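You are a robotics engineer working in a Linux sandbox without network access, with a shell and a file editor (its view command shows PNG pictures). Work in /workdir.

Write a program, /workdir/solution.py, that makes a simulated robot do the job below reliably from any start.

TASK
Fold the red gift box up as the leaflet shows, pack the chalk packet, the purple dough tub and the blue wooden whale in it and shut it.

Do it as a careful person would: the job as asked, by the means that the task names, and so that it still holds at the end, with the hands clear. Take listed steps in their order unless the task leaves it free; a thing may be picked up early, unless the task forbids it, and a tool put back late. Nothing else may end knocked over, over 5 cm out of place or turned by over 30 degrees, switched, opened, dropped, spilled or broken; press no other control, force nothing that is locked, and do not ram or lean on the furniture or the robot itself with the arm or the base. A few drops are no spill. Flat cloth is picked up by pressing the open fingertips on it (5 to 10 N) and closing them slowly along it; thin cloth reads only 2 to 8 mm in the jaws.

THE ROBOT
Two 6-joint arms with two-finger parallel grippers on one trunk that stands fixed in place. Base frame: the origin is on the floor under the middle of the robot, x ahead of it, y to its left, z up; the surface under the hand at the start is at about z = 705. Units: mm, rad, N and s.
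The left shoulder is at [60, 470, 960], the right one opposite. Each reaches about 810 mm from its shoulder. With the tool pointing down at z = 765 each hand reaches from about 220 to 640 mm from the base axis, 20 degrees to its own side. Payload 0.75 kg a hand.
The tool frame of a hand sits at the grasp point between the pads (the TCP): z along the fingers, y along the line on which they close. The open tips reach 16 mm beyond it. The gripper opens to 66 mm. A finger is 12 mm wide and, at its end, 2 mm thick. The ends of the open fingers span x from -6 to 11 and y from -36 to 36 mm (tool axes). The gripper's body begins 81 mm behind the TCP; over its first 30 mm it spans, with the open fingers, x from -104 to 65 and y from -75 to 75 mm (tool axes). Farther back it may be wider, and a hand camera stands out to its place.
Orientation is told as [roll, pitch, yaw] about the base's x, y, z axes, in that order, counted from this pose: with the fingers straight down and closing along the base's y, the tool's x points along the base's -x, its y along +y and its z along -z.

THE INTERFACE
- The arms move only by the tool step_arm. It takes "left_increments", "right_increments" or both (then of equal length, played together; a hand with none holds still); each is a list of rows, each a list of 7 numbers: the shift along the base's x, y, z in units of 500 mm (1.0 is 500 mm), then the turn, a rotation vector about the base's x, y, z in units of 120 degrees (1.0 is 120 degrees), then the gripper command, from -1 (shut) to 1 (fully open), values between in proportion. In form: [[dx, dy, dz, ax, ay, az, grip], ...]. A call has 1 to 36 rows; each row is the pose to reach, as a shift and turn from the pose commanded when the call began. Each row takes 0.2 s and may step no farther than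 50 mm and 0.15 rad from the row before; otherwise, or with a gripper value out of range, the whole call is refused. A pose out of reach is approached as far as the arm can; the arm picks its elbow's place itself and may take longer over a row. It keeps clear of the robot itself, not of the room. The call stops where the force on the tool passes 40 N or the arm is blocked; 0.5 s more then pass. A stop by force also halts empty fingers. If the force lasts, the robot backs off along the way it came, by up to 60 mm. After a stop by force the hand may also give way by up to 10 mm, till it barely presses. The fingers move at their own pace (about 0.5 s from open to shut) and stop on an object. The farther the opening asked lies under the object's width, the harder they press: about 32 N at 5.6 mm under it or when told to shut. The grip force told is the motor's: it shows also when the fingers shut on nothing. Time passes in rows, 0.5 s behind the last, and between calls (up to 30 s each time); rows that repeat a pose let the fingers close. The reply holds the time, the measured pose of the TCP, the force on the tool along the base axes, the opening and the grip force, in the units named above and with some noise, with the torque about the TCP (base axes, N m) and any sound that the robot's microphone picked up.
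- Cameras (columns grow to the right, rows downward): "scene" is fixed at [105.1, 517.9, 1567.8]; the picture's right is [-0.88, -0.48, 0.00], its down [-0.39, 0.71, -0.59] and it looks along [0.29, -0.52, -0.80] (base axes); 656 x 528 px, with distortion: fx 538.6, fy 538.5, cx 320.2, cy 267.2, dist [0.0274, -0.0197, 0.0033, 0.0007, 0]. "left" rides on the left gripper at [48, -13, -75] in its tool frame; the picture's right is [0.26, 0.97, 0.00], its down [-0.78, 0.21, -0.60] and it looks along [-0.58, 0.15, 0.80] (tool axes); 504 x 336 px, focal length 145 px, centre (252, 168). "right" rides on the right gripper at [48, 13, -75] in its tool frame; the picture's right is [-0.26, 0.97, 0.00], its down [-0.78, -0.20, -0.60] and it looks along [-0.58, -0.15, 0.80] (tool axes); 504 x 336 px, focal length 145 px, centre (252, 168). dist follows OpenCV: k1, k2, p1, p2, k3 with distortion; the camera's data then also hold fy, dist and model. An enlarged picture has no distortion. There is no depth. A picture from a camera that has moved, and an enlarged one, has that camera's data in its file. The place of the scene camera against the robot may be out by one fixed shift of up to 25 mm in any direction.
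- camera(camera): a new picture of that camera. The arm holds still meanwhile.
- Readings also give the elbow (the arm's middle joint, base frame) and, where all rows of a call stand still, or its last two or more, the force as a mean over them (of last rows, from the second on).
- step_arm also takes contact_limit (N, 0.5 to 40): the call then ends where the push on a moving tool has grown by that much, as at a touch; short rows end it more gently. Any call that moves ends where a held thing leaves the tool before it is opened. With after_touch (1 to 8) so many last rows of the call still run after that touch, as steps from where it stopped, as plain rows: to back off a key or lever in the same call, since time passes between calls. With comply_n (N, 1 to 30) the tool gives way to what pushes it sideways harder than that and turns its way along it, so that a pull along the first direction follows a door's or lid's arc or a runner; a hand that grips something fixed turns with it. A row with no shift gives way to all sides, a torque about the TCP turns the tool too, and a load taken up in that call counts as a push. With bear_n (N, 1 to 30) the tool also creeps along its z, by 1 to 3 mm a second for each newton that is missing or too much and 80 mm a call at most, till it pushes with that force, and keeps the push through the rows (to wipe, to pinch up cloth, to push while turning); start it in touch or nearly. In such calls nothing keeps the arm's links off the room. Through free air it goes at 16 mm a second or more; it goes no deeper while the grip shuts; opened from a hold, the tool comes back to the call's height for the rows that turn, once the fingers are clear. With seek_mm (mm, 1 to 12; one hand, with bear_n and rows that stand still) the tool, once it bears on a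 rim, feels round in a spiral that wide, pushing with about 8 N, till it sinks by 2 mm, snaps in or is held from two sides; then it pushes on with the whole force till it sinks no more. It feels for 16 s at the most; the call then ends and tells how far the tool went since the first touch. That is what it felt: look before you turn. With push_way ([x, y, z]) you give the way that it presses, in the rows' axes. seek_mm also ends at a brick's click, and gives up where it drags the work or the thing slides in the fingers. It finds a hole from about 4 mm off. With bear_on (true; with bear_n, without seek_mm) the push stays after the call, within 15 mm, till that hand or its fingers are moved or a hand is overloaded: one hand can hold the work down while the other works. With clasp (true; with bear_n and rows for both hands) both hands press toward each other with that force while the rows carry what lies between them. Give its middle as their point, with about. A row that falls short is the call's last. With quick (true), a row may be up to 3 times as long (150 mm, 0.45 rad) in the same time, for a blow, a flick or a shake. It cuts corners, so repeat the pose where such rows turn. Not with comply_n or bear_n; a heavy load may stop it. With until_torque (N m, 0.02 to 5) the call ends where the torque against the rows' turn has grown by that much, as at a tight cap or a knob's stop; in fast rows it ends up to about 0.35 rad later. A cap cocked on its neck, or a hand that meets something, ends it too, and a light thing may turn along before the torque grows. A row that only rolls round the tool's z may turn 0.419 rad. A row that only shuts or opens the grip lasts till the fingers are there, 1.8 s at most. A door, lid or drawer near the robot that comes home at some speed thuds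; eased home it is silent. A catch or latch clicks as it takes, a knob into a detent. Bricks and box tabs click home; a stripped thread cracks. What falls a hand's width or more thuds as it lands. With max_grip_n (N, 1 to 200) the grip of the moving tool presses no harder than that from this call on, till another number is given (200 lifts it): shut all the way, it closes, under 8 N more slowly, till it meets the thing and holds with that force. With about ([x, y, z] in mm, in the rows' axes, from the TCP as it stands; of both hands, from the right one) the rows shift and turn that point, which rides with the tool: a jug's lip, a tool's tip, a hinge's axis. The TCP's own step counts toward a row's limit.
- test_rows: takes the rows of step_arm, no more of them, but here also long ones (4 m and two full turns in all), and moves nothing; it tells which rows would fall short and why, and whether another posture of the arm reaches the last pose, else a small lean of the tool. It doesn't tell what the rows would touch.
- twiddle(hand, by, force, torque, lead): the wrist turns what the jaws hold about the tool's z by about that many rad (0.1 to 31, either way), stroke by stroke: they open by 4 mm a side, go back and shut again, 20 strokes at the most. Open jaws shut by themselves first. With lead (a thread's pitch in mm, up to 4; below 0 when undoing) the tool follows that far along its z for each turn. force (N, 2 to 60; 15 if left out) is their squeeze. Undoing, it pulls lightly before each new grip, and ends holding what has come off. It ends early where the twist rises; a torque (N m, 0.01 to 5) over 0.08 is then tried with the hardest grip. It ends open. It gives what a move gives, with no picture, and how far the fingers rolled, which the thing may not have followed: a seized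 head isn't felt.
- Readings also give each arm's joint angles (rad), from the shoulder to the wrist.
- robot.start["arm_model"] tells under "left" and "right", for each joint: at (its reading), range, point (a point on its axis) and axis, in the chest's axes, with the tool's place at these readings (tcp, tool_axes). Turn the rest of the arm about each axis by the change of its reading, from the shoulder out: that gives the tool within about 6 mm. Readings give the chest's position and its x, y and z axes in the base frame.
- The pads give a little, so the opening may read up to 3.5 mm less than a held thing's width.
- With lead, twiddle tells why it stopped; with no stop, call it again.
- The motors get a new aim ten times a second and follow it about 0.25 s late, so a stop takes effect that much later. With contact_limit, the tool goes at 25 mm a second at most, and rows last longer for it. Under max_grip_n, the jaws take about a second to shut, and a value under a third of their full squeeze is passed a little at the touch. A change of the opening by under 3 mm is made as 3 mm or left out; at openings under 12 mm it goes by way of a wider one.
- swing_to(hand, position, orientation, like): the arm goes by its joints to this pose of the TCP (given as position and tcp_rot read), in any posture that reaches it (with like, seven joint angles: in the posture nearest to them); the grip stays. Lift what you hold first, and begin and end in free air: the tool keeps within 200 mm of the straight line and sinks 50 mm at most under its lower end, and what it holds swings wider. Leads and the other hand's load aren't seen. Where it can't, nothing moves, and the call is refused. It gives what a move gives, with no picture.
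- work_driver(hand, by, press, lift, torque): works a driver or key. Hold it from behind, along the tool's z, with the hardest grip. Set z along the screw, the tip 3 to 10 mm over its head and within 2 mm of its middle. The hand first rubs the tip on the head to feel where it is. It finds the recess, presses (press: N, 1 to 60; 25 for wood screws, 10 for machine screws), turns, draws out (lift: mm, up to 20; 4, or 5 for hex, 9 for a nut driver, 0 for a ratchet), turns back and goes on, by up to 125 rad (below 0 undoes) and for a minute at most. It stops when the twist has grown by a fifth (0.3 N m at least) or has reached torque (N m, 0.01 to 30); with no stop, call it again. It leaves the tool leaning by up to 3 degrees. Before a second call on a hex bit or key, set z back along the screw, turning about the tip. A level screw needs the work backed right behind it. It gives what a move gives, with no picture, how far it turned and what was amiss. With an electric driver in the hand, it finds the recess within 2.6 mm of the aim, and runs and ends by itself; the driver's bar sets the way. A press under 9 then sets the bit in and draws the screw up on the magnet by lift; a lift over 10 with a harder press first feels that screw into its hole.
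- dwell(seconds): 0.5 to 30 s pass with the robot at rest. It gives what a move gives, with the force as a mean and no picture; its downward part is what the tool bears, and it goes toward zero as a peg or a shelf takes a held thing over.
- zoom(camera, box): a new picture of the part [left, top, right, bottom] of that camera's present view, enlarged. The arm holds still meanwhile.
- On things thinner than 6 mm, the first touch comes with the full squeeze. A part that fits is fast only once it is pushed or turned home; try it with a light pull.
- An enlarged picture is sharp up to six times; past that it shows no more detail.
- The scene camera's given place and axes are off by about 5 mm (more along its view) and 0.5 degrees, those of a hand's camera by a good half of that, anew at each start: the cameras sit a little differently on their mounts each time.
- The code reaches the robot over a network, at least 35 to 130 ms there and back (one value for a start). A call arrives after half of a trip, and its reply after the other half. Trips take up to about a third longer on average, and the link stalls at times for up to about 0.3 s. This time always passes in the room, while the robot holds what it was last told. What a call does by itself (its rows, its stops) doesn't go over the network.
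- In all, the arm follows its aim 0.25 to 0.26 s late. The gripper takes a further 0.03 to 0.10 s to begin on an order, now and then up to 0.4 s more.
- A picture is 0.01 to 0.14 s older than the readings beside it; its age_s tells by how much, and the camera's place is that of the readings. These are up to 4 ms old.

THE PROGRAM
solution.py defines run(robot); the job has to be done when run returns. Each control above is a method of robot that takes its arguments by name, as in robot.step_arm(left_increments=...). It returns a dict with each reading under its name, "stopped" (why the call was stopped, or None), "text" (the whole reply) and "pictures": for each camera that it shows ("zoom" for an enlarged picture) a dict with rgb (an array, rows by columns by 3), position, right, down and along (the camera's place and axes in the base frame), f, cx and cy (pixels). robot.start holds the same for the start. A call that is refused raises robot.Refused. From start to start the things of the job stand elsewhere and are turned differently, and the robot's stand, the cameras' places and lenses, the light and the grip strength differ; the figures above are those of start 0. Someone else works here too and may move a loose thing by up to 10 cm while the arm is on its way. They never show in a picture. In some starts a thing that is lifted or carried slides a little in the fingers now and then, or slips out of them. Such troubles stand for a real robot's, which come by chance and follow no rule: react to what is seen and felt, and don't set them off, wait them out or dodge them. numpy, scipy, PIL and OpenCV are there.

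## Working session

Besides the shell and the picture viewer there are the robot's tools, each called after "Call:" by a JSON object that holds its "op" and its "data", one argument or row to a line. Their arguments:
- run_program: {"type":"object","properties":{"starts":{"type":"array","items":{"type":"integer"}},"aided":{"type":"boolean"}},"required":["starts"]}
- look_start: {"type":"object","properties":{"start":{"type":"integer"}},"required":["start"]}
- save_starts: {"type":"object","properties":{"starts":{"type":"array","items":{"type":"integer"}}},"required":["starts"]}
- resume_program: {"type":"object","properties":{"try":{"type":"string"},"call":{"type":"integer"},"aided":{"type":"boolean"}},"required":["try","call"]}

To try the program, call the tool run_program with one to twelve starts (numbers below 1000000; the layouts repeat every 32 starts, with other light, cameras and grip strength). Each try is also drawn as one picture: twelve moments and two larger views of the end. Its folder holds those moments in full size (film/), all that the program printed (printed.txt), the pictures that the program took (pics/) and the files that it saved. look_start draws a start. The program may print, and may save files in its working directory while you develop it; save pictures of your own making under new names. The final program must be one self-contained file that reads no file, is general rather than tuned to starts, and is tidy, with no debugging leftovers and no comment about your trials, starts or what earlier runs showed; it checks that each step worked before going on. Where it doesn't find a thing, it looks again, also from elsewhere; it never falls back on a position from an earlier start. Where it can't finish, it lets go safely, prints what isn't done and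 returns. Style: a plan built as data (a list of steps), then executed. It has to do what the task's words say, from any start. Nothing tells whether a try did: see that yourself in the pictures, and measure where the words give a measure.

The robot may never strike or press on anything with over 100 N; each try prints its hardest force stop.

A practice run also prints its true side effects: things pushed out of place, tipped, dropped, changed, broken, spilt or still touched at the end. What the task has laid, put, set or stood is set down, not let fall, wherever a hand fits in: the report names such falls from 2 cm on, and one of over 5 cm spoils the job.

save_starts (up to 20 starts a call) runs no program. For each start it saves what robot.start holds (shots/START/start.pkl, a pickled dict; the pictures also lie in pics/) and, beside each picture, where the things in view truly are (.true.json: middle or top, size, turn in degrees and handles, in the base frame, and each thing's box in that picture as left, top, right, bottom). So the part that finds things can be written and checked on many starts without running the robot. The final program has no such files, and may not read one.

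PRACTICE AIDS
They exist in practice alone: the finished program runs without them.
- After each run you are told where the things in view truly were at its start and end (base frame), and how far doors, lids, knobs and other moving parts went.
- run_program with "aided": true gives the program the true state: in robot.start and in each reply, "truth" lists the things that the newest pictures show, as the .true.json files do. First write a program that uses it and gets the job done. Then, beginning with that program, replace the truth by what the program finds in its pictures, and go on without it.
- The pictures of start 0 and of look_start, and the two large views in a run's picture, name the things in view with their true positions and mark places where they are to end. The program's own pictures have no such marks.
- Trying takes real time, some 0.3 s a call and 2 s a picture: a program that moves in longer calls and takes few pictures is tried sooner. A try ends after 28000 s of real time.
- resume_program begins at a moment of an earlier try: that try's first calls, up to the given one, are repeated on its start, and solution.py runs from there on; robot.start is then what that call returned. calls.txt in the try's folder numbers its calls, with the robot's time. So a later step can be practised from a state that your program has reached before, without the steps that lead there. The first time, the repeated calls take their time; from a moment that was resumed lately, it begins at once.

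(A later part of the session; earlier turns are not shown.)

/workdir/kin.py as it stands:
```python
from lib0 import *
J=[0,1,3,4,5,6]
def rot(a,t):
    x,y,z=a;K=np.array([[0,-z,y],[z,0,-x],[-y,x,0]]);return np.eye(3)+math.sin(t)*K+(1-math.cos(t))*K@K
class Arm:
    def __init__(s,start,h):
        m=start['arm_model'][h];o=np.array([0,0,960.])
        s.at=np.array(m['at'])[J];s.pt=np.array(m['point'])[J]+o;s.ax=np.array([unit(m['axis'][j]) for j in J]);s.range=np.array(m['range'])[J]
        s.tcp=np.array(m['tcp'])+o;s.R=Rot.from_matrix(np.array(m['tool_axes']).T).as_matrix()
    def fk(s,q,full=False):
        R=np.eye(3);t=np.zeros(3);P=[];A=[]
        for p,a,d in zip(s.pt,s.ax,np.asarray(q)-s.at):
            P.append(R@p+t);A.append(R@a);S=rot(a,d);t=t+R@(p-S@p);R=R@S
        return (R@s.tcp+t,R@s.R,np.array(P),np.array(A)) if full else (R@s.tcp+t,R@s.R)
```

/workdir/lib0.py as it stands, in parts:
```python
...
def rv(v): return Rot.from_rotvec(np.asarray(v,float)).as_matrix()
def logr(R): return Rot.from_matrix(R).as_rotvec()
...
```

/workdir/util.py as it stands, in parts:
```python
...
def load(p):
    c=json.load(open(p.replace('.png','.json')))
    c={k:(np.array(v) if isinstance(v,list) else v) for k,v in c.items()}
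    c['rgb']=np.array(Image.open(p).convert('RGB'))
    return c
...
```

```bash
cd /workdir; cat >> kin.py <<'E'
    def ik(s,p,R,q):
        q=np.array(q,float)
        for _ in range(40):
            a,S,P,A=s.fk(q,True);e=np.r_[p-a,200*logr(R@S.T)]
            if np.abs(e).max()<0.01: break
            Jm=np.r_[np.cross(A,a-P).T,200*A.T];d=np.linalg.solve(Jm.T@Jm+4*np.eye(6),Jm.T@e)
            q+=d/max(1,np.abs(d).max()/0.3)
        return q,np.linalg.norm(e)
E
cat > t.py <<'E'
from kin import *
for run in('004_start0','004_start1'):
    st,truth,data=pickle.load(open(f'runs/{run}/data.pkl','rb'))
    arm=Arm(st,'left');qp=arm.at;cp=arm.fk(qp)
    for d in data[:14]:
        q=np.array(d['r']['left_joint angles'])[J];qc,e=arm.ik(*d['cmd'],q)
        p,R=d['cmd'];qb,_=arm.ik(p+.2*(cp[0]-p),rv(.2*logr(cp[1]@R.T))@R,qc);cp=d['cmd']
        print('err mrad',(1000*(qc-q)).round(),'dir',(1000*(qc-qb)).round(),d['r']['left_ft_force'],d['r']['left_wrist_torque'])
E
python3 t.py
```

```text
err mrad [-0. 26. -6. -9. -9.  4.] dir [ -87.   40.   79.    1. -122.  -87.] [0.7, -0.6, 0.5] [0.03, 0.04, -0.01]
err mrad [ -1.  -4. -16.  -8.  -2.   3.] dir [ 44.  -6. -34.   0.  41.  44.] [-0.3, 0.5, -1.4] [-0.07, -0.02, -0.01]
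err mrad [ -1.  26. -31. -13.   3.   7.] dir [ 24.  35. -53. -45.   4.  47.] [-1.8, 1.7, 0.4] [0.06, 0.08, 0.02]
err mrad [  4.  23. -29.   0.  14.  -0.] dir [-55.  43. -49.  77.  64. -85.] [-2.0, 1.7, 0.0] [0.0, -0.09, -0.05]
err mrad [ -3.  -2.  -5.  14.  -4. -20.] dir [ 41. -67.  97.  -7. -87. 137.] [1.6, -1.6, -1.2] [0.04, 0.11, -0.04]
err mrad [ -8.  20. -20.  16.   2. -21.] dir [-44.  48. -80. -79.  56. 107.] [-2.7, 0.0, -0.2] [-0.04, -0.08, 0.02]
err mrad [-13.   0.   5.  27.  -8. -27.] dir [-27. -15.  74. 107.  18.   5.] [1.9, -0.1, -1.6] [0.0, -0.09, 0.01]
err mrad [ -7.  12. -12.  10.  -2. -12.] dir [  18.   73. -160.  -30.   97.   47.] [-1.3, 0.7, 0.4] [-0.06, -0.03, -0.02]
err mrad [-13.   1.   1.  12. -15.  -6.] dir [ 64.  53. -76. -45.  60.  71.] [-3.2, 2.3, -0.2] [-0.06, 0.0, -0.02]
err mrad [-10.   4.  -1.   1. -20. -11.] dir [ -49.  -87.  201. -304. -225.  120.] [1.1, -1.3, -1.3] [0.04, 0.0, 0.04]
err mrad [ -2.  26. -21.  -4.   7.   3.] dir [   0.   38.  -73.   29.  134. -181.] [-1.2, 0.6, -0.8] [-0.06, -0.05, -0.04]
err mrad [  6.  36. -67. -17.  30.  -6.] dir [  16.  279. -500.  -26.  303. -121.] [-2.9, 3.5, 1.0] [-0.06, 0.04, 0.02]
err mrad [  9. -27.   9. -13. -19.  -6.] dir [ -48.  -21.   38.   70.  -17. -170.] [3.7, -2.1, -1.4] [0.04, 0.07, -0.02]
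err mrad [  3. -23.  22.   3. -45.  -6.] dir [ -53.  -44.  105.  120.  -82. -262.] [3.8, -1.2, -1.1] [-0.01, 0.05, -0.03]
err mrad [ -1.  21. -11.  -7.  -5.   2.] dir [-110.  104.   43.    1. -150. -110.] [0.3, 0.2, 1.5] [0.04, 0.02, 0.0]
err mrad [  0.  -4. -23.  -9.   7.   2.] dir [ 55. -19. -19.   0.  39.  55.] [-0.8, -0.1, -2.6] [0.0, -0.03, 0.04]
err mrad [ -4.  20. -26. -13.  -0.   8.] dir [ 32.  29. -37. -52.  -8.  67.] [-0.6, 1.0, 0.0] [0.03, 0.08, 0.02]
err mrad [  3.  23. -34.  -9.  14.   5.] dir [-58.  51. -59.  67.  78. -90.] [-2.5, 0.6, 0.4] [0.03, -0.06, -0.01]
err mrad [ -5.  -2.  -3.   8.  -2. -13.] dir [ 35. -74.  97.  19. -79. 111.] [2.3, -0.9, -0.6] [0.04, 0.05, -0.02]
err mrad [ -2.  17. -23.   8.   6.  -7.] dir [-40.  54. -86. -95.  43. 131.] [-1.9, 0.8, -0.6] [-0.06, -0.03, 0.0]
err mrad [-18.   4.   5.  24.  -3. -26.] dir [-41.  -4.  58.  81.  39.   9.] [2.6, 0.7, -2.2] [0.03, -0.07, 0.04]
err mrad [ -9.   8. -12.  11.   5. -11.] dir [  30.   56. -126.  -29.   75.   54.] [-2.6, 0.8, 0.9] [-0.02, -0.06, 0.01]
err mrad [-10.  10. -17.  10.   1.  -3.] dir [ 76.  34. -33. -46.  33.  94.] [-2.5, 1.0, 0.7] [-0.05, -0.04, 0.02]
err mrad [-12.   5.  -3.   1. -21. -18.] dir [-103.  -72.  171. -430. -229.  199.] [2.3, -1.0, -1.5] [0.1, 0.02, 0.02]
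err mrad [  4.  27. -19.  -6.   0.   8.] dir [  12.   37.  -66.    6.  131. -154.] [-1.4, 1.7, -0.1] [-0.04, -0.05, -0.05]
err mrad [  5.  11. -18. -14.   6.   1.] dir [  27.  161. -256.  -19.  176.  -94.] [-2.2, 1.1, -0.2] [-0.05, 0.0, 0.03]
err mrad [  6. -21.   1.  -9.  -6.   3.] dir [ -54.   -5.    5.   68.   10. -185.] [2.4, -1.4, -1.1] [-0.04, -0.05, 0.02]
err mrad [  2. -18.  15.   9. -37. -13.] dir [ -68.  -28.   74.  118.  -47. -271.] [2.6, -0.3, -2.1] [0.0, 0.04, -0.04]
```

```bash
cd /workdir; cat > lib1.py <<'E'
import math, pickle, sys, os
import numpy as np, cv2
from scipy.spatial.transform import Rotation as Rot
from scipy.optimize import least_squares
from scipy.ndimage import map_coordinates
np.set_printoptions(precision=1,suppress=True,linewidth=200)
_LOG=[]
def log(*a):
    if not _LOG: _LOG.append(open('log.txt','w'))
    print(*a,file=_LOG[0],flush=True)
DOWN=np.diag([-1.,1.,-1.]); J=[0,1,3,4,5,6]; Z=np.array([0,0,1.]); TIP=16.
def rot(a,t):
    x,y,z=a;K=np.array([[0,-z,y],[z,0,-x],[-y,x,0]]);return np.eye(3)+math.sin(t)*K+(1-math.cos(t))*K@K
def rv(v):
    t=np.linalg.norm(v); return np.eye(3) if t<1e-12 else rot(np.asarray(v)/t,t)
def logr(R): return Rot.from_matrix(R).as_rotvec()
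def unit(v): v=np.asarray(v,float); return v/np.linalg.norm(v)
def rx(d): return rot((1,0,0),math.radians(d))
def ry(d): return rot((0,1,0),math.radians(d))
def rz(d): return rot((0,0,1),math.radians(d))
def rpy2R(r): return Rot.from_euler('xyz',r).as_matrix()@DOWN
def R2rpy(R): return [float(v) for v in Rot.from_matrix(R@DOWN).as_euler('xyz')]
def tool(yaw,lean_dir=0,lean=0):
    a=math.radians(lean_dir)
    return rot((-math.sin(a),math.cos(a),0),math.radians(lean))@rz(yaw)@DOWN
def proj(c,P):
    d=np.asarray(P,float)-c['position']
    z=np.maximum(d@c['along'],1.); x=d@c['right']/z; y=d@c['down']/z
    if 'dist' in c:
        k1,k2,p1,p2,k3=c['dist']; r2=np.minimum(x*x+y*y,2); g=1+k1*r2+k2*r2*r2+k3*r2**3
        x,y=x*g+2*p1*x*y+p2*(r2+2*x*x),y*g+p1*(r2+2*y*y)+2*p2*x*y
    return np.stack([c['cx']+c['f']*x,c['cy']+c.get('fy',c['f'])*y],-1)
class Arm:
    def __init__(s,start,h):
        m=start['arm_model'][h];o=np.array([0,0,960.]);s.name=h
        s.at=np.array(m['at'])[J];s.pt=np.array(m['point'])[J]+o;s.ax=np.array([unit(m['axis'][j]) for j in J]);s.range=np.array(m['range'])[J]
        s.tcp=np.array(m['tcp'])+o;s.R=Rot.from_matrix(np.array(m['tool_axes']).T).as_matrix()
        s.cal=np.zeros(12)
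    def fk(s,q,full=False):
        R=np.eye(3);t=np.zeros(3);P=[];A=[]
        for p,a,d in zip(s.pt,s.ax,np.asarray(q)-s.at):
            P.append(R@p+t);A.append(R@a);S=rot(a,d);t=t+R@(p-S@p);R=R@S
        return (R@s.tcp+t,R@s.R,np.array(P),np.array(A)) if full else (R@s.tcp+t,R@s.R)
    def ik(s,p,R,q):
        q=np.array(q,float)
        for _ in range(40):
            a,S,P,A=s.fk(q,True);e=np.r_[p-a,200*logr(R@S.T)]
            if np.abs(e).max()<0.01: break
            Jm=np.r_[np.cross(A,a-P).T,200*A.T];d=np.linalg.solve(Jm.T@Jm+4*np.eye(6),Jm.T@e)
            q+=d/max(1,np.abs(d).max()/0.3)
        return q,np.linalg.norm(e)
    def camera(s,pic,cal=None):
        cal=s.cal if cal is None else cal
        p,R=s.fk(pic['q']);a,S=s.fk(pic['q']+cal[:6]);c=dict(pic)
        c['position']=a+S@(R.T@(pic['position']-p)+cal[6:9]);M=S@rv(cal[9:])@R.T
        for k in('right','down','along'): c[k]=M@pic[k]
        return c
half=[(0,-185),(33,-185),(35,-188),(65,-188),(67,-185),(86,-185),(89,-134.5),(89,-129),(93.5,-129),(95,-133.5),(131,-133.5),(141,-114),(141,-74.5),(143,-74.5),(143,74.5),(141,74.5),(141,113),(131,132.5),(95,132.5),(91.5,129),(87.5,129),(87.5,135),(100,142),(112,153),(130,182),(130,248),(87.5,264),(87.5,271.5),(82,271.5),(70.5,314),(0,314)]
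OUT=np.array(half+[(-x,y) for x,y in half[::-1]][1:-1],float)
def samples(step=4):
    P=[];N=[]
    for a,b in zip(OUT,np.roll(OUT,-1,0)):
        L=np.linalg.norm(b-a)
        if L<20: continue
        t=(b-a)/L
        for s in np.arange(3,L-3,step): P.append(a+t*s);N.append([t[1],-t[0]])
    return np.array(P),np.array(N)
def truepose(truth):
    b=truth['box'];c=np.array(b['centre'])
    M={'back wall':(0,76.6),'front wall':(0,-76.6),'right side':(91.5,0),'left side':(-91.5,0)}
    F={'lid':(0,127.6),'lid flap':(0,270.7),'right lid wing':(87,199.3),'left lid wing':(-87,199.3)}
    if all(abs(truth[k]['now'])<2 for k in('lid','back wall') if k in truth): M.update(F)
    A=[(0,0)];B=[c[:2]]
    for k,v in M.items():
        if k in truth: A+=[v];B+=[truth[k]['pivot'][:2]]
    A=np.array(A)@[1,1j];B=np.array(B)@[1,1j]
    r=np.sum((B-B.mean())*np.conj(A-A.mean()))+5000*np.exp(1j*np.radians(b['yaw']));r/=abs(r);t=B.mean()-r*A.mean()
    return np.array([t.real,t.imag,705]),rz(np.degrees(np.angle(r)))
def edges(d,T,R,rng,th=3):
    P,N=samples();im=d['rgb'].astype('f4');D=im[...,0]-1.25*im[...,1];G=im[...,1]
    W=np.c_[P,np.full(len(P),float(th))]@R.T+T;Nw=np.c_[N,0*N[:,0]]@R.T
    W[:,2]-=th*(np.sum((d['position']-W)*Nw,1)>0)
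    Tw=np.cross([0,0,1],Nw)
    p=proj(d,W);t=proj(d,W+Tw)-p;n=np.c_[t[:,1],-t[:,0]];n/=np.linalg.norm(n,axis=1)[:,None]+1e-9
    n*=np.sign(np.sum(n*(proj(d,W+Nw)-p),1))[:,None]
    s=np.arange(-rng-2,rng+2.01,.25);q=p[:,None]+n[:,None]*s[None,:,None]-0.5
    f=lambda I:map_coordinates(I,[q[...,1],q[...,0]],order=1,cval=np.nan)
    v=f(D);g=f(G)
    sc=np.nan_to_num((v[:,:-16]-v[:,16:])*(v[:,16:]<0.3*v[:,:-16])*(g[:,16:]>1.3*g[:,:-16])*(v[:,:-16]>g[:,:-16]*0.5))
    gr=np.nan_to_num(v[:,6:-10]-v[:,10:-6])*(sc>15)
    k=gr.argmax(1);i=np.arange(len(k));ok=(gr[i,k]>5)&((W-d['position'])@d['along']>20)
    w=np.arange(17);seg=v[i[:,None],k[:,None]+w];off=s[k]+0.25*(np.sum((seg-seg[:,-1:])/(seg[:,:1]-seg[:,-1:]+1e-6),1)-0.5)
    ok&=np.isfinite(off)
    return W[ok],(p+n*off[:,None])[ok],n[ok]
SD=np.r_[np.radians([1.5,1,1,2,2,2]),3,3,3,np.radians([.3,.3,.3])]
def calibrate(arm,pics,T,R):
    x=arm.cal/SD
    for rng in (24,16,10,6,4,3,3):
        E=[edges(arm.camera(p,x*SD),T,R,rng) for p in pics]
        f=lambda x:np.concatenate([np.sum((proj(arm.camera(p,x*SD),W)-e)*n,1) for p,(W,e,n) in zip(pics,E)]+[x*0.5])
        r=least_squares(f,x,loss='cauchy',f_scale=max(1,rng/8),max_nfev=8);x=r.x
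    arm.cal=x*SD
    log('cal',arm.name,np.degrees(arm.cal[:6]),arm.cal[6:9],np.degrees(arm.cal[9:]),[len(e[0]) for e in E],np.median(np.abs(r.fun)).round(2))
class Bot:
    def __init__(s,robot):
        s.r=robot; s.last=robot.start; s.truth={}; s.calls=0; s.hist=[]
        s.arm={h:Arm(robot.start,h) for h in('left','right')}
        s.cmd={h:list(s.read(h)) for h in s.arm}
        s.goal={h:list(s.read(h)) for h in s.arm}
        s.grip={h:s.last[h+'_finger_gap'] for h in s.arm}
        s.note(robot.start)
    def __getstate__(s): return {k:v for k,v in s.__dict__.items() if k not in('r','hist')}
    def save(s,tag):
        d=s.__getstate__();d['arm']={h:a.__dict__ for h,a in s.arm.items()};d['last']={k:v for k,v in s.last.items() if k!='pictures'}
        pickle.dump(d,open(f'state_{s.calls}.pkl','wb')); log('SAVED',tag,'call',s.calls)
    @staticmethod
    def load(robot,f):
        s=Bot.__new__(Bot);s.__dict__=pickle.load(open(f,'rb'));s.r=robot;s.hist=[]
        for h,d in s.arm.items(): a=Arm.__new__(Arm);a.__dict__=d;s.arm[h]=a
        return s
    def note(s,r):
        if r.get('truth'): s.fresh=set()
        for t in r.get('truth',[]) or []:
            k=t['name'].replace('red gift box','').strip() or 'box';s.truth[k]=t;s.fresh.add(k)
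    def call(s,name,**kw):
        r=getattr(s.r,name)(**kw);s.calls+=1;s.note(r)
        if 'left_position' in r:
            s.last=r
            keys=set(r)
            extra=[l for l in r['text'].split('\n') if l.split(':')[0] not in keys or 'sound' in l]
            if extra or r['stopped']: log('  call',s.calls,name,r['stopped'],extra)
        return r
    def read(s,h): return np.array(s.last[h+'_position']),rpy2R(s.last[h+'_tcp_rot'])
    def q(s,h): return s.arm[h].ik(*s.read(h),np.array(s.last[h+'_joint angles'])[J])[0]
    def pose(s,h): return s.arm[h].fk(s.q(h)+s.arm[h].cal[:6])
    def tip(s,h): p,R=s.pose(h); return p+TIP*R[:,2]
    def swing(s,h,p,R,like=None):
        a=s.arm[h];q,e=a.ik(p,R,s.q(h) if like is None else like);c=a.fk(q-a.cal[:6])
        r=s.call('swing_to',hand=h,position=[float(v) for v in c[0]],orientation=R2rpy(c[1]),like=[float(v) for v in np.insert(q,2,0)])
        s.cmd[h]=list(c);s.goal[h]=[np.array(p,float),R];return r
    def path(s,h,pts,speed=40,turn=0.12):
        p,R=s.goal[h]; g=s.grip[h]; out=[]
        for w in pts:
            q=p if w[0] is None else np.asarray(w[0],float); S=R if len(w)<2 or w[1] is None else w[1]
            g2=g if len(w)<3 or w[2] is None else w[2]
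            d=logr(S@R.T); n=max(1,math.ceil(np.linalg.norm(q-p)/speed),math.ceil(np.linalg.norm(d)/turn))
            for i in range(1,n+1): out.append((p+(q-p)*i/n,rv(d*i/n)@R,g+(g2-g)*i/n))
            p,R,g=q,S,g2
        return out
    def rows(s,h,path):
        a=s.arm[h];q=s.q(h)+a.cal[:6];out=[]
        for p,R,g in path:
            q,e=a.ik(p,R,q)
            if e>1: log('  IK short',h,p,round(e,1))
            out.append((*a.fk(q-a.cal[:6]),g))
        return out
    def play(s,paths,**kw):
        n=max(len(p) for p in paths.values())
        goals={h:p+[p[-1]]*(n-len(p)) for h,p in paths.items()}
        paths={h:s.rows(h,p) for h,p in goals.items()}
        i=0
        while i<n:
            j=min(n,i+36)
            for h,p in paths.items():
                for k in range(i,j):
                    if np.linalg.norm(logr(p[k][1]@s.cmd[h][1].T))>2.0: j=k;break
            a={}
            for h,p in paths.items():
                p0,R0=s.cmd[h]
                a[h+'_increments']=[[*map(float,(q-p0)/500),*map(float,logr(S@R0.T)/math.radians(120)),float(np.clip(g/33-1,-1,1))] for q,S,g in p[i:j]]
            r=s.call('step_arm',**a,**kw)
            for h,p in paths.items():
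                s.cmd[h]=list(p[j-1][:2]); s.grip[h]=p[j-1][2]; s.goal[h]=list(goals[h][j-1][:2])
                s.hist.append((h,s.cmd[h],s.read(h),s.last[h+'_joint angles'],s.last[h+'_ft_force'],s.last[h+'_wrist_torque']))
            if r['stopped']:
                for h in paths: s.cmd[h]=list(s.read(h)); s.goal[h]=list(s.pose(h))
                return r
            i=j
        return r
    def go(s,h,*pts,speed=40,**kw): return s.play({h:s.path(h,pts,speed)},**kw)
    def show(s,h,tag=''):
        p,R=s.pose(h); c=s.goal[h]
        log(tag,h,'#%d'%s.calls,'tip',s.tip(h),'err',p-c[0],np.degrees(logr(R@c[1].T)),'F',s.last[h+'_ft_force'],'gap',s.last[h+'_finger_gap'],s.last[h+'_gripper_force'])
    def pic(s,cam,box=None):
        r=s.call('camera',camera=cam) if box is None else s.call('zoom',camera=cam,box=[int(b) for b in box])
        p=r['pictures'][cam if box is None else 'zoom']
        if cam!='scene': p['q']=s.q(cam)
        return p
    def zoom_at(s,P,size=110):
        u,v=proj(s.scene,P);return s.pic('scene',[max(0,u-size*.62),max(0,v-size/2),min(656,u+size*.62),min(528,v+size/2)])
    def angles(s): return {k:t['now'] for k,t in s.truth.items() if 'now' in t and k in s.fresh and abs(t['now'])>0.5},s.truth['box']['centre'],s.truth['box']['yaw'],s.truth['box']['tilt']
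def setup(b,hands=('left',)):
    b.scene={k:v for k,v in b.last['pictures']['scene'].items() if k!='rgb'}
    b.swing('right',np.array([330,-350,1000.]),DOWN)
    b.swing('left',np.array([b.truth['box']['centre'][0],b.truth['box']['centre'][1],900.]),DOWN)
    b.pic('left');b.pic('scene')
    T,R=truepose(b.truth);pics=[]
    for dx,dy,z,yaw,ld,l in [(0,0,190,0,0,0),(-30,40,130,60,90,20),(40,40,140,100,0,10),(30,-40,120,20,180,20),(0,-20,130,-50,100,30),(-40,40,150,-90,-60,10),(-30,0,110,-20,0,10)]:
        b.go('left',(T+[dx,dy,z],tool(yaw,ld,l)));pics.append(b.pic('left'))
    calibrate(b.arm['left'],pics,T,R);b.goal['left']=list(b.arm['left'].fk(b.arm['left'].ik(*b.cmd['left'],b.q('left'))[0]+b.arm['left'].cal[:6]))
    b.T,b.R=T,R
    b.save('cal')
E
cat > e2.py <<'E'
def run(robot):
    b=Bot(robot); setup(b); h='left'
    T,R=b.T,b.R
    p=T+[0,0,16+60]
    b.go(h,(p,DOWN,0)); b.show(h)
    for ax in (2,0,1):
        for d in (2,4,6,8,10,14,18,22,20,18,16,14,12,8,4,0):
            b.go(h,(p+np.eye(3)[ax]*d,)); b.show(h,f'{ax} {d}')
    for z in (30,20,14,12,10,8,6,4,2,0,-2,-4,-6,-8,-10,-14,-18,-14,-10,-6,-2,2,6,10,20):
        b.go(h,(T+[0,0,16+z],)); b.show(h,f'z {z}')
    pickle.dump(b.hist,open('hist.pkl','wb'))
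    print(os.getcwd(),os.path.exists('/workdir/lib1.py'))
E
cat lib1.py e2.py > solution.py
```

```text
(no output)
```

Call:
{"op": "run_program", "data": {
  "starts": [7],
  "aided": true
}}

```text
start 7: the program ran to its end; ended at 81 s after 92 calls; force stops 4, the hardest at 40 N; side effects: none; picture: runs/005_start7/film.png
truly, at the start (base frame, mm): red gift box middle [395.0, 219.0, 706.0], turned 160.0 degrees; chalk packet middle [467.0, -232.0, 720.0], turned -94.0 degrees; red gift box inside top [395.0, 217.0, 708.0], turned 160.0 degrees; purple dough tub middle [381.0, -228.0, 725.0], turned -99.0 degrees; blue wooden whale middle [301.0, -200.0, 720.0], turned -107.0 degrees; tray of presents middle [382.0, -218.0, 712.0], turned -99.0 degrees; red gift box lid flap middle [297.0, -56.0, 706.0], turned to 0.0 degrees (shut 90.0, open 0.0); red gift box left lid wing middle [427.0, -8.0, 706.0], turned to 0.0 degrees (shut 90.0, open 0.0); red gift box lid middle [328.0, 31.0, 706.0], turned to 0.0 degrees (shut 90.0, open 0.0); blue cylinder block middle [608.0, -193.0, 724.0], turned -73.0 degrees; blue stacking ring middle [585.0, -70.0, 714.0], turned -90.0 degrees; red gift box back wall middle [361.0, 122.0, 706.0], turned to -0.0 degrees (shut 90.0, open 0.0); red cube block middle [630.0, -140.0, 721.0], turned -90.0 degrees; yellow triangle block middle [635.0, -243.0, 724.0], turned -56.0 degrees; red gift box right back ear middle [251.0, 162.0, 706.0], turned to 0.0 degrees (shut 90.0, open 0.0); green hexagon block middle [608.0, -299.0, 724.0], turned -39.0 degrees
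truly, at the end (base frame, mm): red gift box middle [401.0, 213.0, 707.0], turned 160.0 degrees; chalk packet middle [467.0, -232.0, 720.0], turned -94.0 degrees; red gift box inside top [401.0, 211.0, 708.0], turned 160.0 degrees; purple dough tub middle [381.0, -228.0, 725.0], turned -99.0 degrees; blue wooden whale middle [301.0, -200.0, 720.0], turned -107.0 degrees; red gift box front wall middle [436.0, 309.0, 707.0], turned to 0.1 degrees (shut 90.0, open 0.0); red gift box back wall middle [367.0, 117.0, 707.0], turned to -0.0 degrees (shut 90.0, open 0.0); red gift box right side middle [291.0, 252.0, 707.0], turned to 0.1 degrees (shut 90.0, open 0.0); red gift box left side middle [512.0, 174.0, 707.0], turned to 0.1 degrees (shut 90.0, open 0.0); red gift box wall top middle [445.0, 337.0, 707.0], turned to -0.0 degrees (shut 90.0, open 0.0); red gift box right front ear middle [326.0, 349.0, 707.0], turned to 0.2 degrees (shut 90.0, open 0.0); red gift box right back ear middle [257.0, 156.0, 707.0], turned to 0.1 degrees (shut 90.0, open 0.0); red gift box inner wall middle [455.0, 363.0, 707.0], turned to -0.0 degrees (shut 90.0, open 0.0); red gift box left front ear middle [546.0, 270.0, 707.0], turned to 0.0 degrees (shut 90.0, open 0.0); left birch drawer middle [381.0, 144.0, 591.0], slid to 0.0 (shut 0.0, open 304.0); red gift box left back ear middle [477.0, 78.0, 707.0], turned to 0.1 degrees (shut 90.0, open 0.0)
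truly, parts that move: red gift box lid flap turns from 90 (shut) to 0 (open) degrees: 0 at the start, 0 to 0 on the way, 0 at the end; red gift box left lid wing turns from 90 (shut) to 0 (open) degrees: 0 at the start, 0 to 0 on the way, 0 at the end; red gift box lid turns from 90 (shut) to 0 (open) degrees: 0 at the start, 0 to 0 on the way, 0 at the end; red gift box back wall turns from 90 (shut) to 0 (open) degrees: -0 at the start, -0 to 0.1 on the way, -0 at the end; red gift box right back ear turns from 90 (shut) to 0 (open) degrees: 0 at the start, 0 to 0.1 on the way, 0.1 at the end; red gift box right lid wing turns from 90 (shut) to 0 (open) degrees: 0 at the start, 0 to 0 on the way, 0 at the end; red gift box right side turns from 90 (shut) to 0 (open) degrees: 0 at the start, 0 to 0.1 on the way, 0.1 at the end; red gift box left back ear turns from 90 (shut) to 0 (open) degrees: 0 at the start, 0 to 0.1 on the way, 0.1 at the end
/workdir/runs/005_start7 True
```

```bash
cd /workdir; cat runs/005_start7/log.txt | sed 's/ left / /; s/gap.*//' | cut -c1-330 | awk 'NR<22 || NR>51'
```

```text
cal [-0.4 -0.4  0.3  1.   0.2  0.8] [ 1.2 -0.4 -1.9] [ 0.1  0.1 -0. ] [175, 137, 134, 122, 153, 237, 175] 0.18
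SAVED cal call 18
 #19 tip [393.9 220.  763.2] err [-1.1  1.4 -1.8] [0.2 0.5 0.1] F [0.5, 0.1, 1.0] 
2 2 #20 tip [393.7 220.1 762.9] err [-1.3  1.4 -4.1] [0.3 0.4 0.1] F [-0.3, 1.0, -0.4] 
2 4 #21 tip [393.3 220.5 762.7] err [-1.6  1.8 -6.3] [0.5 0.6 0.1] F [-0.4, 0.0, 0.3] 
2 6 #22 tip [392.2 221.1 762.6] err [-2.7  2.3 -8.4] [0.6 0.8 0. ] F [0.4, 0.2, -0.6] 
2 8 #23 tip [391.4 222.  762.7] err [ -3.4   3.1 -10.3] [0.8 1.1 0.1] F [0.4, -1.2, -1.3] 
2 10 #24 tip [390.5 222.7 762.8] err [ -4.2   3.8 -12.2] [ 1.   1.3 -0. ] F [1.1, -1.2, -2.7] 
2 14 #25 tip [389.3 223.3 764.7] err [ -5.4   4.4 -14.3] [ 1.2  1.6 -0. ] F [1.5, -0.8, -2.1] 
2 18 #26 tip [389.4 223.5 768.7] err [ -5.3   4.6 -14.3] [1.2 1.5 0. ] F [1.5, -0.6, -2.0] 
2 22 #27 tip [388.8 223.8 772.5] err [ -5.9   4.9 -14.5] [1.2 1.6 0. ] F [0.4, -0.4, -1.1] 
2 20 #28 tip [388.9 223.8 772.7] err [ -5.8   4.9 -12.3] [1.2 1.6 0. ] F [0.8, 0.0, -1.5] 
2 18 #29 tip [389.3 223.4 772.8] err [ -5.4   4.5 -10.2] [1.2 1.5 0. ] F [0.8, -1.0, -1.5] 
2 16 #30 tip [390.5 222.3 772.8] err [-4.3  3.4 -8.2] [0.9 1.1 0. ] F [0.7, 0.7, -0.4] 
2 14 #31 tip [391.  221.8 772.8] err [-3.8  3.  -6.2] [0.8 1.  0. ] F [0.2, -0.2, 1.1] 
2 12 #32 tip [392.  221.3 772.9] err [-2.9  2.5 -4.1] [0.6 0.7 0. ] F [0.9, 0.2, 0.9] 
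2 8 #33 tip [393.6 220.2 771.9] err [-1.4  1.5 -1.1] [0.3 0.4 0.1] F [0.4, -0.1, 0.8] 
2 4 #34 tip [393.7 220.  767. ] err [-1.3  1.3 -2. ] [0.4 0.4 0.1] F [0.1, 0.0, 1.0] 
2 0 #35 tip [393.7 220.1 762.9] err [-1.3  1.4 -2.1] [0.4 0.4 0.1] F [0.5, -0.4, 1.8] 
0 2 #36 tip [392.7 220.8 760.6] err [-4.2  2.  -4.4] [0.6 0.7 0. ] F [-1.3, 2.1, -0.2] 
0 4 #37 tip [393.6 221.6 759.8] err [-5.3  2.8 -5.2] [0.6 0.8 0.1] F [-2.1, 2.1, -0.3] 
z 30 #68 tip [389.8 223.8 730.5] err [-5.   4.9 -4.5] [0.9 1.  0.1] F [-1.2, 1.3, 1.4] 
z 20 #69 tip [390.  223.6 720.1] err [-4.8  4.7 -4.9] [0.9 1.  0.1] F [-2.2, 1.5, 0.9] 
z 14 #70 tip [389.9 223.7 714.1] err [-4.9  4.8 -4.9] [0.9 1.  0.1] F [-1.3, 0.8, 0.7] 
z 12 #71 tip [389.9 223.6 712.1] err [-4.9  4.7 -4.9] [0.9 1.  0.1] F [-2.4, 1.4, 0.8] 
z 10 #72 tip [390.7 222.9 710.7] err [-4.2  4.1 -4.3] [0.7 0.7 0.1] F [-1.3, 1.1, 0.6] 
z 8 #73 tip [390.6 223.1 709.3] err [-4.3  4.3 -3.7] [0.7 0.7 0.1] F [-1.7, 1.4, 2.2] 
z 6 #74 tip [390.7 223.1 709.2] err [-4.2  4.3 -1.8] [0.7 0.7 0.1] F [-2.4, 2.6, 6.5] 
z 4 #75 tip [390.9 223.  709.1] err [-4.1  4.2  0.1] [0.7 0.6 0.2] F [-4.7, 3.4, 12.3] 
z 2 #76 tip [391.1 223.  709. ] err [-3.9  4.2  2. ] [0.7 0.6 0.2] F [-5.9, 6.0, 18.6] 
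z 0 #77 tip [391.2 222.9 709. ] err [-3.8  4.1  4. ] [0.7 0.6 0.2] F [-7.9, 7.3, 21.8] 
z -2 #78 tip [391.3 222.7 709.2] err [-3.7  3.9  6.2] [0.7 0.6 0.1] F [-9.2, 8.3, 25.0] 
z -4 #79 tip [391.5 222.5 709.1] err [-3.5  3.7  8.1] [0.7 0.6 0. ] F [-10.6, 9.5, 29.1] 
z -6 #80 tip [392.3 221.9 708.9] err [-2.6  3.2  9.9] [0.5 0.4 0. ] F [-10.6, 9.1, 32.6] 
z -8 #81 tip [392.8 221.6 708.9] err [-2.2  2.9 11.9] [0.5 0.3 0. ] F [-12.3, 10.1, 34.6] 
  call 82 step_arm stopped in row 1 (left hand): the force on the tool passed its limit at 40 N (the readings are from after the stop); the commanded pose is now the measured one []
z -10 #82 tip [393.7 221.4 709.3] err [0. 0. 0.] [0. 0. 0.] F [0.7, -1.0, 0.6] 
  call 83 step_arm stopped in row 1 (left hand): the force on the tool passed its limit at 40 N (the readings are from after the stop); the commanded pose is now the measured one []
z -14 #83 tip [395.6 220.1 709. ] err [0. 0. 0.] [0. 0. 0.] F [-1.1, 0.6, 5.4] 
  call 84 step_arm stopped in row 1 (left hand): the force on the tool passed its limit at 40 N (the readings are from after the stop); the commanded pose is now the measured one []
z -18 #84 tip [396.7 219.2 709.3] err [0. 0. 0.] [0. 0. 0.] F [-1.0, 0.4, 6.6] 
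  call 85 step_arm stopped in row 1 (left hand): the force on the tool passed its limit at 40 N (the readings are from after the stop); the commanded pose is now the measured one []
z -14 #85 tip [398.5 217.5 709.3] err [0. 0. 0.] [0. 0. 0.] F [-1.5, 0.9, 6.2] 
z -10 #86 tip [400.2 216.6 708.9] err [ 4.7 -1.8 13.9] [-0.5 -0.7 -0. ] F [-8.5, 6.9, 30.3] 
z -6 #87 tip [400.2 216.5 709. ] err [ 4.7 -1.9 10. ] [-0.5 -0.7 -0. ] F [-5.2, 2.6, 22.1] 
z -2 #88 tip [400.1 216.5 709.1] err [ 4.6 -1.9  6.1] [-0.5 -0.7 -0.1] F [-2.0, 0.5, 14.2] 
z 2 #89 tip [400.  216.5 709.3] err [ 4.5 -1.9  2.3] [-0.5 -0.7 -0.1] F [1.7, -0.8, 6.8] 
z 6 #90 tip [399.  217.  709.5] err [ 3.6 -1.4 -1.5] [-0.3 -0.5 -0.1] F [1.9, -2.4, 0.8] 
z 10 #91 tip [395.7 219.8 709.4] err [ 0.4  1.3 -5.6] [ 0.2  0.2 -0.1] F [1.7, -2.2, -2.0] 
z 20 #92 tip [395.2 220.2 718.1] err [-0.1  1.6 -6.9] [ 0.3  0.3 -0.1] F [2.1, -1.7, -1.7] 
```

```bash
cd /workdir; cat > t.py <<'E'
from lib1 import *
st=pickle.load(open('shots/7/start.pkl','rb'));a=Arm(st,'left')
H=pickle.load(open('runs/005_start7/hist.pkl','rb'))
qp=None;cp=None
for i,(h,c,r,q,F,Tq) in enumerate(H[:66]):
    q=a.ik(*r,np.array(q)[J])[0];qc=a.ik(*c,q)[0]
    if qp is not None and (i<8 or i>7): print(i,(1000*(qc-q)).round().astype(int),'moved',(1000*(q-qp)).round().astype(int),'dc',(1000*(qc-cp)).round().astype(int))
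    qp=q;cp=qc
E
python3 t.py | awk 'NR<8 || NR%1==0' | sed 's/  */ /g'
```

```text
1 [ -2 -26 1 4 -2 -2] moved [-204 -57 421 510 -432 456] dc [-205 -80 423 513 -431 455]
2 [ -2 -8 -12 -3 3 5] moved [ 38 266 -550 -420 517 1079] dc [ 38 285 -564 -427 523 1086]
3 [ 3 -28 -1 -8 -3 -1] moved [ 296 -47 227 -479 -536 -766] dc [ 300 -68 238 -483 -542 -771]
4 [ 0 -15 -11 -1 3 4] moved [ -275 -134 246 1194 -98 -2439] dc [ -278 -121 236 1202 -92 -2434]
5 [ 3 -17 -14 -6 3 -2] moved [ 156 -10 -170 -873 540 152] dc [ 159 -12 -173 -879 541 146]
6 [ -3 -2 -12 1 -3 6] moved [ -15 137 -95 188 -72 1086] dc [ -21 152 -93 195 -78 1094]
7 [ 2 -4 0 -3 -5 3] moved [ 9 67 11 -133 -232 414] dc [ 14 64 24 -137 -234 411]
8 [ 1 -9 -1 1 2 -1] moved [ 2 0 1 -4 -2 4] dc [ 0 -4 0 0 5 0]
9 [ 1 -15 0 1 1 -1] moved [ 0 2 -2 0 6 0] dc [ 0 -5 -1 0 5 0]
10 [ 0 -19 -3 0 4 0] moved [ 0 -1 2 0 2 -1] dc [ 0 -4 -1 0 5 0]
11 [ 1 -24 -2 1 2 -1] moved [ 0 0 -1 0 7 1] dc [ 0 -4 -1 0 5 0]
12 [ 1 -28 -3 1 2 0] moved [ 0 0 0 0 5 -1] dc [ 0 -4 -1 0 5 0]
13 [ 1 -32 -4 0 2 1] moved [ 0 -4 0 1 10 0] dc [ 0 -9 -1 0 10 0]
14 [ 0 -31 -6 3 4 -2] moved [ 0 -10 0 -2 8 3] dc [ 0 -9 -2 0 10 0]
15 [ 1 -30 -9 1 4 -1] moved [ 0 -9 1 2 10 -2] dc [ 0 -9 -2 0 10 0]
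16 [ 1 -26 -7 1 -2 0] moved [0 0 0 0 1 0] dc [ 0 4 1 0 -5 0]
17 [ 0 -22 -5 2 -7 -1] moved [ 0 1 -2 -1 0 1] dc [ 0 4 1 0 -5 0]
18 [ 0 -17 -5 1 -3 -1] moved [ 0 -1 1 1 -10 0] dc [ 0 4 1 0 -5 0]
19 [ 0 -13 -4 0 -5 0] moved [ 0 0 0 1 -3 -1] dc [ 0 4 1 0 -5 0]
20 [ 0 -8 -4 1 -5 -1] moved [ 0 -1 1 -1 -6 0] dc [ 0 4 1 0 -5 0]
21 [ 1 -2 -2 0 -5 0] moved [ 0 3 0 1 -10 -1] dc [ 0 9 1 0 -10 0]
22 [ 0 -5 0 3 -5 -3] moved [ 1 12 -1 -2 -10 3] dc [ 0 9 1 0 -10 0]
23 [ 0 -5 0 3 -5 -3] moved [ 0 9 1 0 -10 0] dc [ 0 9 1 0 -10 0]
24 [-2 -7 -7 0 -2 -2] moved [-1 5 0 3 0 -4] dc [-3 4 -7 0 4 -3]
25 [ -2 -6 -13 1 1 -4] moved [-3 3 -2 0 1 -1] dc [-3 4 -7 0 4 -3]
26 [ -5 -6 -13 2 4 -8] moved [ 0 4 -7 -2 1 1] dc [-3 4 -7 0 4 -3]
27 [ -6 -7 -13 2 4 -9] moved [-2 4 -7 0 3 -2] dc [-3 4 -7 0 4 -3]
28 [ -5 -3 -15 0 1 -6] moved [-4 1 -6 2 7 -5] dc [-3 4 -8 0 4 -3]
29 [ -4 -4 -16 1 3 -5] moved [ -6 9 -14 0 5 -6] dc [ -5 8 -15 0 7 -5]
30 [ -5 -5 -16 1 5 -6] moved [ -4 9 -15 0 6 -4] dc [ -5 8 -15 0 7 -5]
31 [ -6 -4 -15 2 4 -6] moved [ -4 7 -17 -2 8 -5] dc [ -5 8 -15 0 8 -5]
32 [ -3 -10 -6 2 0 -3] moved [-1 1 -2 0 0 -1] dc [ 3 -4 8 0 -4 3]
33 [ 0 -14 2 2 -4 0] moved [0 0 0 0 0 0] dc [ 3 -4 8 0 -4 3]
34 [ 2 -18 1 2 -6 2] moved [ 1 0 8 0 -2 1] dc [ 3 -4 8 0 -4 3]
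35 [ 2 -22 5 0 -7 2] moved [ 3 0 4 2 -3 2] dc [ 3 -4 8 0 -4 3]
36 [ 2 -26 0 0 -5 3] moved [ 2 0 12 0 -6 2] dc [ 3 -4 8 0 -4 3]
37 [ 2 -30 1 1 -4 3] moved [ 6 -3 15 -1 -8 6] dc [ 6 -8 15 0 -7 6]
38 [ 4 -31 2 1 -4 4] moved [ 4 -7 13 0 -6 4] dc [ 6 -8 15 0 -7 6]
39 [ 0 -30 3 0 -6 1] moved [ 9 -8 14 0 -6 9] dc [ 6 -8 15 0 -7 6]
40 [ -3 -32 4 0 -5 -3] moved [ 0 -1 4 0 -3 0] dc [-4 -3 5 0 -3 -4]
41 [ -6 -32 3 0 -4 -7] moved [-1 -3 7 0 -4 1] dc [-4 -3 5 0 -3 -4]
42 [ -5 -31 4 1 -6 -7] moved [-4 -4 5 0 0 -4] dc [-4 -3 5 0 -3 -4]
43 [ -5 -31 4 1 -6 -7] moved [-4 -2 5 0 -3 -4] dc [-4 -3 5 0 -3 -4]
44 [ -5 -31 3 1 -5 -7] moved [-4 -4 7 0 -3 -4] dc [-4 -3 5 0 -3 -4]
45 [ -2 -32 7 2 -7 -5] moved [-11 -4 6 -1 -3 -10] dc [-8 -5 10 0 -5 -8]
46 [ -5 -31 5 2 -6 -7] moved [-6 -6 13 0 -6 -5] dc [-8 -5 10 0 -5 -8]
47 [ -6 -30 4 1 -4 -7] moved [-7 -6 11 1 -7 -8] dc [-8 -5 10 0 -5 -8]
48 [ -1 -27 -3 2 1 -4] moved [ 0 -1 2 -2 -2 1] dc [ 4 3 -5 0 2 4]
49 [ 2 -24 -8 2 3 -1] moved [1 0 0 0 0 1] dc [ 4 3 -5 0 2 4]
50 [ 1 -22 -11 2 4 0] moved [ 5 1 -2 0 1 3] dc [ 4 3 -5 0 2 4]
51 [ 1 -19 -14 2 3 0] moved [ 4 -1 -2 0 3 4] dc [ 4 3 -5 0 2 4]
52 [ 2 -16 -12 2 3 1] moved [ 3 0 -6 0 3 4] dc [ 4 3 -5 0 3 4]
53 [ 3 -11 -13 0 2 4] moved [ 7 0 -11 1 6 5] dc [ 8 5 -11 0 5 8]
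54 [ 1 -5 -16 3 3 -1] moved [11 0 -7 -3 4 13] dc [ 8 6 -11 0 5 8]
55 [ 2 -5 -17 1 5 3] moved [ 6 5 -10 2 4 4] dc [ 8 6 -11 0 5 8]
56 [ 1 -6 -10 2 -8 -2] moved [ 1 72 -6 -2 -60 5] dc [ 0 71 2 0 -73 0]
57 [ 1 -8 -9 4 -6 -4] moved [ 1 26 -3 -1 -24 2] dc [ 0 25 -2 0 -23 0]
58 [ 1 -8 -9 4 -6 -5] moved [ 0 15 -1 0 -14 0] dc [ 0 15 -1 0 -14 0]
59 [ 1 -8 -8 4 -6 -5] moved [ 0 5 -1 0 -4 0] dc [ 0 5 -1 0 -4 0]
60 [ 1 -6 -9 3 -2 -4] moved [ 0 3 0 1 -9 -1] dc [ 0 5 -1 0 -4 0]
61 [ 1 -4 -10 3 -3 -4] moved [ 0 3 0 0 -4 0] dc [ 0 5 -1 0 -4 0]
62 [ 1 0 -10 3 -7 -4] moved [0 0 0 0 0 0] dc [ 0 5 -1 0 -4 0]
63 [ 1 5 -12 5 -9 -6] moved [ 1 0 1 -2 -2 2] dc [ 0 5 -1 0 -4 0]
64 [ 1 10 -12 5 -14 -6] moved [ 0 1 -1 0 0 0] dc [ 0 5 -1 0 -4 0]
65 [ 1 15 -12 5 -18 -6] moved [ 0 0 -1 0 0 0] dc [ 0 5 -1 0 -4 0]
```

```bash
cd /workdir; python3 - <<'E'
s=open('lib1.py').read()
s=s.replace("""        s.cal=np.zeros(12)
""","""        s.cal=np.zeros(12);s.side=np.zeros(6);s.seen=[];s.fric=FR0.copy()
    def load(s,q):
        p,R,P,A=s.fk(q,True);M=[((P[1]+P[2])/2,1.2,1),((P[2]+P[4])/2,1.2,3),(p-120*R[:,2]-10*R[:,0],1.2,5)]
        return np.array([sum(m*A[j]@np.cross(c-P[j],-Z) for c,m,k in M if j<=k) for j in range(6)])/1000
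    def feats(s,q,side):
        g=s.load(q);return np.stack([np.ones(6),g,side,side*np.abs(g)],1)
    def lag(s,q,side): return np.sum(s.feats(q,side)*s.fric,1)
    def learn(s,q,side,err,ok):
        s.seen=s.seen[-59:]+[(s.feats(q,side),err,ok)]
        w=0.93**np.arange(len(s.seen))[::-1]
        for j in range(6):
            F=np.array([o[0][j] for o in s.seen]);e=np.array([o[1][j] for o in s.seen])-F@FR0[j];W=w*np.array([o[2][j] for o in s.seen])/0.0015**2
            s.fric[j]=FR0[j]+np.linalg.solve(F.T@(F*W[:,None])+np.diag(1/FRS**2),F.T@(W*e))
""")
s=s.replace("class Arm:","""FR0=np.array([[0,0,4,0],[0,0,8,5],[0,0,6,5],[0,0,3,0],[0,0,4,0],[0,0,5,0]])/1000;FRS=np.array([2,12,3,4])/1000
class Arm:""")
s=s.replace("""        a=s.arm[h];q=s.q(h)+a.cal[:6];out=[]
        for p,R,g in path:
            q,e=a.ik(p,R,q)
            if e>1: log('  IK short',h,p,round(e,1))
            out.append((*a.fk(q-a.cal[:6]),g))
""","""        a=s.arm[h];q=s.q(h)+a.cal[:6];out=[];side=a.side
        for p,R,g in path:
            q2,e=a.ik(p,R,q);dq=q2-q;q=q2;side=np.clip(side+dq/0.001,-1,1)
            if e>1: log('  IK short',h,p,round(e,1))
            qc=q-a.cal[:6]+a.lag(q,side)
            out.append((*a.fk(qc),g,qc,side,dq))
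""")
s=s.replace("def play(s,paths,**kw):","def play(s,paths,free=False,**kw):")
s=s.replace("for q,S,g in p[i:j]]","for q,S,g,*_ in p[i:j]]")
s=s.replace("""                s.hist.append(""","""                s.arm[h].side=p[j-1][4]
                if free and not r['stopped']: s.arm[h].learn(s.q(h),p[j-1][4],p[j-1][3]-s.q(h),np.abs(p[j-1][5])>0.004)
                s.hist.append(""")
s=s.replace("def path(s,h,pts,speed=40,turn=0.12)","def path(s,h,pts,speed=30,turn=0.09)")
s=s.replace("def go(s,h,*pts,speed=40,**kw): return s.play({h:s.path(h,pts,speed)},**kw)","""def go(s,h,*pts,speed=30,turn=0.09,**kw): return s.play({h:s.path(h,pts,speed,turn)},**kw)
    def fly(s,h,*pts,**kw):
        P=s.path(h,pts);n=len(P)
        if n>1:
            (a,A,_),(b,B,g)=P[-2:];P[-1:]=[(a+(b-a)*t,rv(logr(B@A.T)*t)@A,g) for t in(.6,.85,1)]
        return s.play({h:P},free=True,**kw)""")
s=s.replace("b.go('left',(T+[dx,dy,z],tool(yaw,ld,l)));","b.fly('left',(T+[dx,dy,z],tool(yaw,ld,l)));")
s=s.replace("b.goal['left']=list(b.arm['left'].fk(b.arm['left'].ik(*b.cmd['left'],b.q('left'))[0]+b.arm['left'].cal[:6]))","b.goal['left']=list(b.pose('left'));log(b.arm['left'].fric*1000)")
s+='''
class Fold:
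    "plane across a crease: e outward, z up; origin on the table under the crease"
    def __init__(s,O,e,flip=1): s.O=np.array(O,float);s.e=unit(e);s.flip=flip
    def pt(s,e,z,c=0): return s.O+e*s.e+z*Z+c*np.cross(Z,s.e)
    def R(s,phi):
        a=math.radians(phi);y=(s.e*math.cos(a)+Z*math.sin(a))*s.flip;z=s.e*math.sin(a)-Z*math.cos(a)
        return np.stack([np.cross(y,z),y,z],1)
    def inner(s,e,z,phi,gap,c=0):
        R=s.R(phi);return (s.pt(e,z,c)+R[:,1]*s.flip*gap/2-TIP*R[:,2],R,gap)
    def outer(s,e,z,phi,gap,c=0):
        R=s.R(phi);return (s.pt(e,z,c)-R[:,1]*s.flip*gap/2-TIP*R[:,2],R,gap)
    def local(s,p): d=p-s.O;return np.array([d@s.e,d[2],d@np.cross(Z,s.e)])
    def state(s,b,h):
        p,R=b.pose(h);g=b.last[h+'_finger_gap'];t=p+TIP*R[:,2];y=R[:,1]*s.flip
        return 'A',s.local(t-y*g/2),'B',s.local(t+y*g/2)[:2],'phi %.1f'%math.degrees(math.asin(y[2])),'gap',g,b.last[h+'_gripper_force'],'F',b.last[h+'_ft_force']
'''
open('lib1.py','w').write(s)
E
cat > e3.py <<'E'
def run(robot):
    b=Bot(robot); setup(b); h='left'
    T,R=b.T,b.R
    f=Fold(T+R@[91.5,0,0],R[:,0],1)
    def st(tag): log(tag,b.calls,*f.state(b,h),*b.angles())
    b.fly(h,f.inner(-10,40,-2.6,66)); st('above')
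    b.fly(h,f.inner(-10,10,-2.6,66)); st('above')
    b.fly(h,f.inner(-10,7,-2.6,66)); st('above');b.pic(h)
    b.save('above')
    for z in (4,3,2,1):
        b.go(h,f.inner(-10,z,-2.6,66)); st('down')
    b.pic(h);b.zoom_at(f.pt(20,10))
    b.go(h,f.inner(-10,1,-2.6,62)); st('close')
    for phi,e,g in [(-2.6,-7,58),(0,-6,56),(3,-5,55),(6,-4,54),(10,-3,53),(15,-3,52),(20,-3,52),(30,-3,52),(40,-3,51)]:
        b.go(h,f.inner(e,1,phi,g),turn=.03); b.pic(h); st('lift')
    b.zoom_at(f.pt(20,10))
E
cat lib1.py e3.py > solution.py
```

```text
(no output)
```

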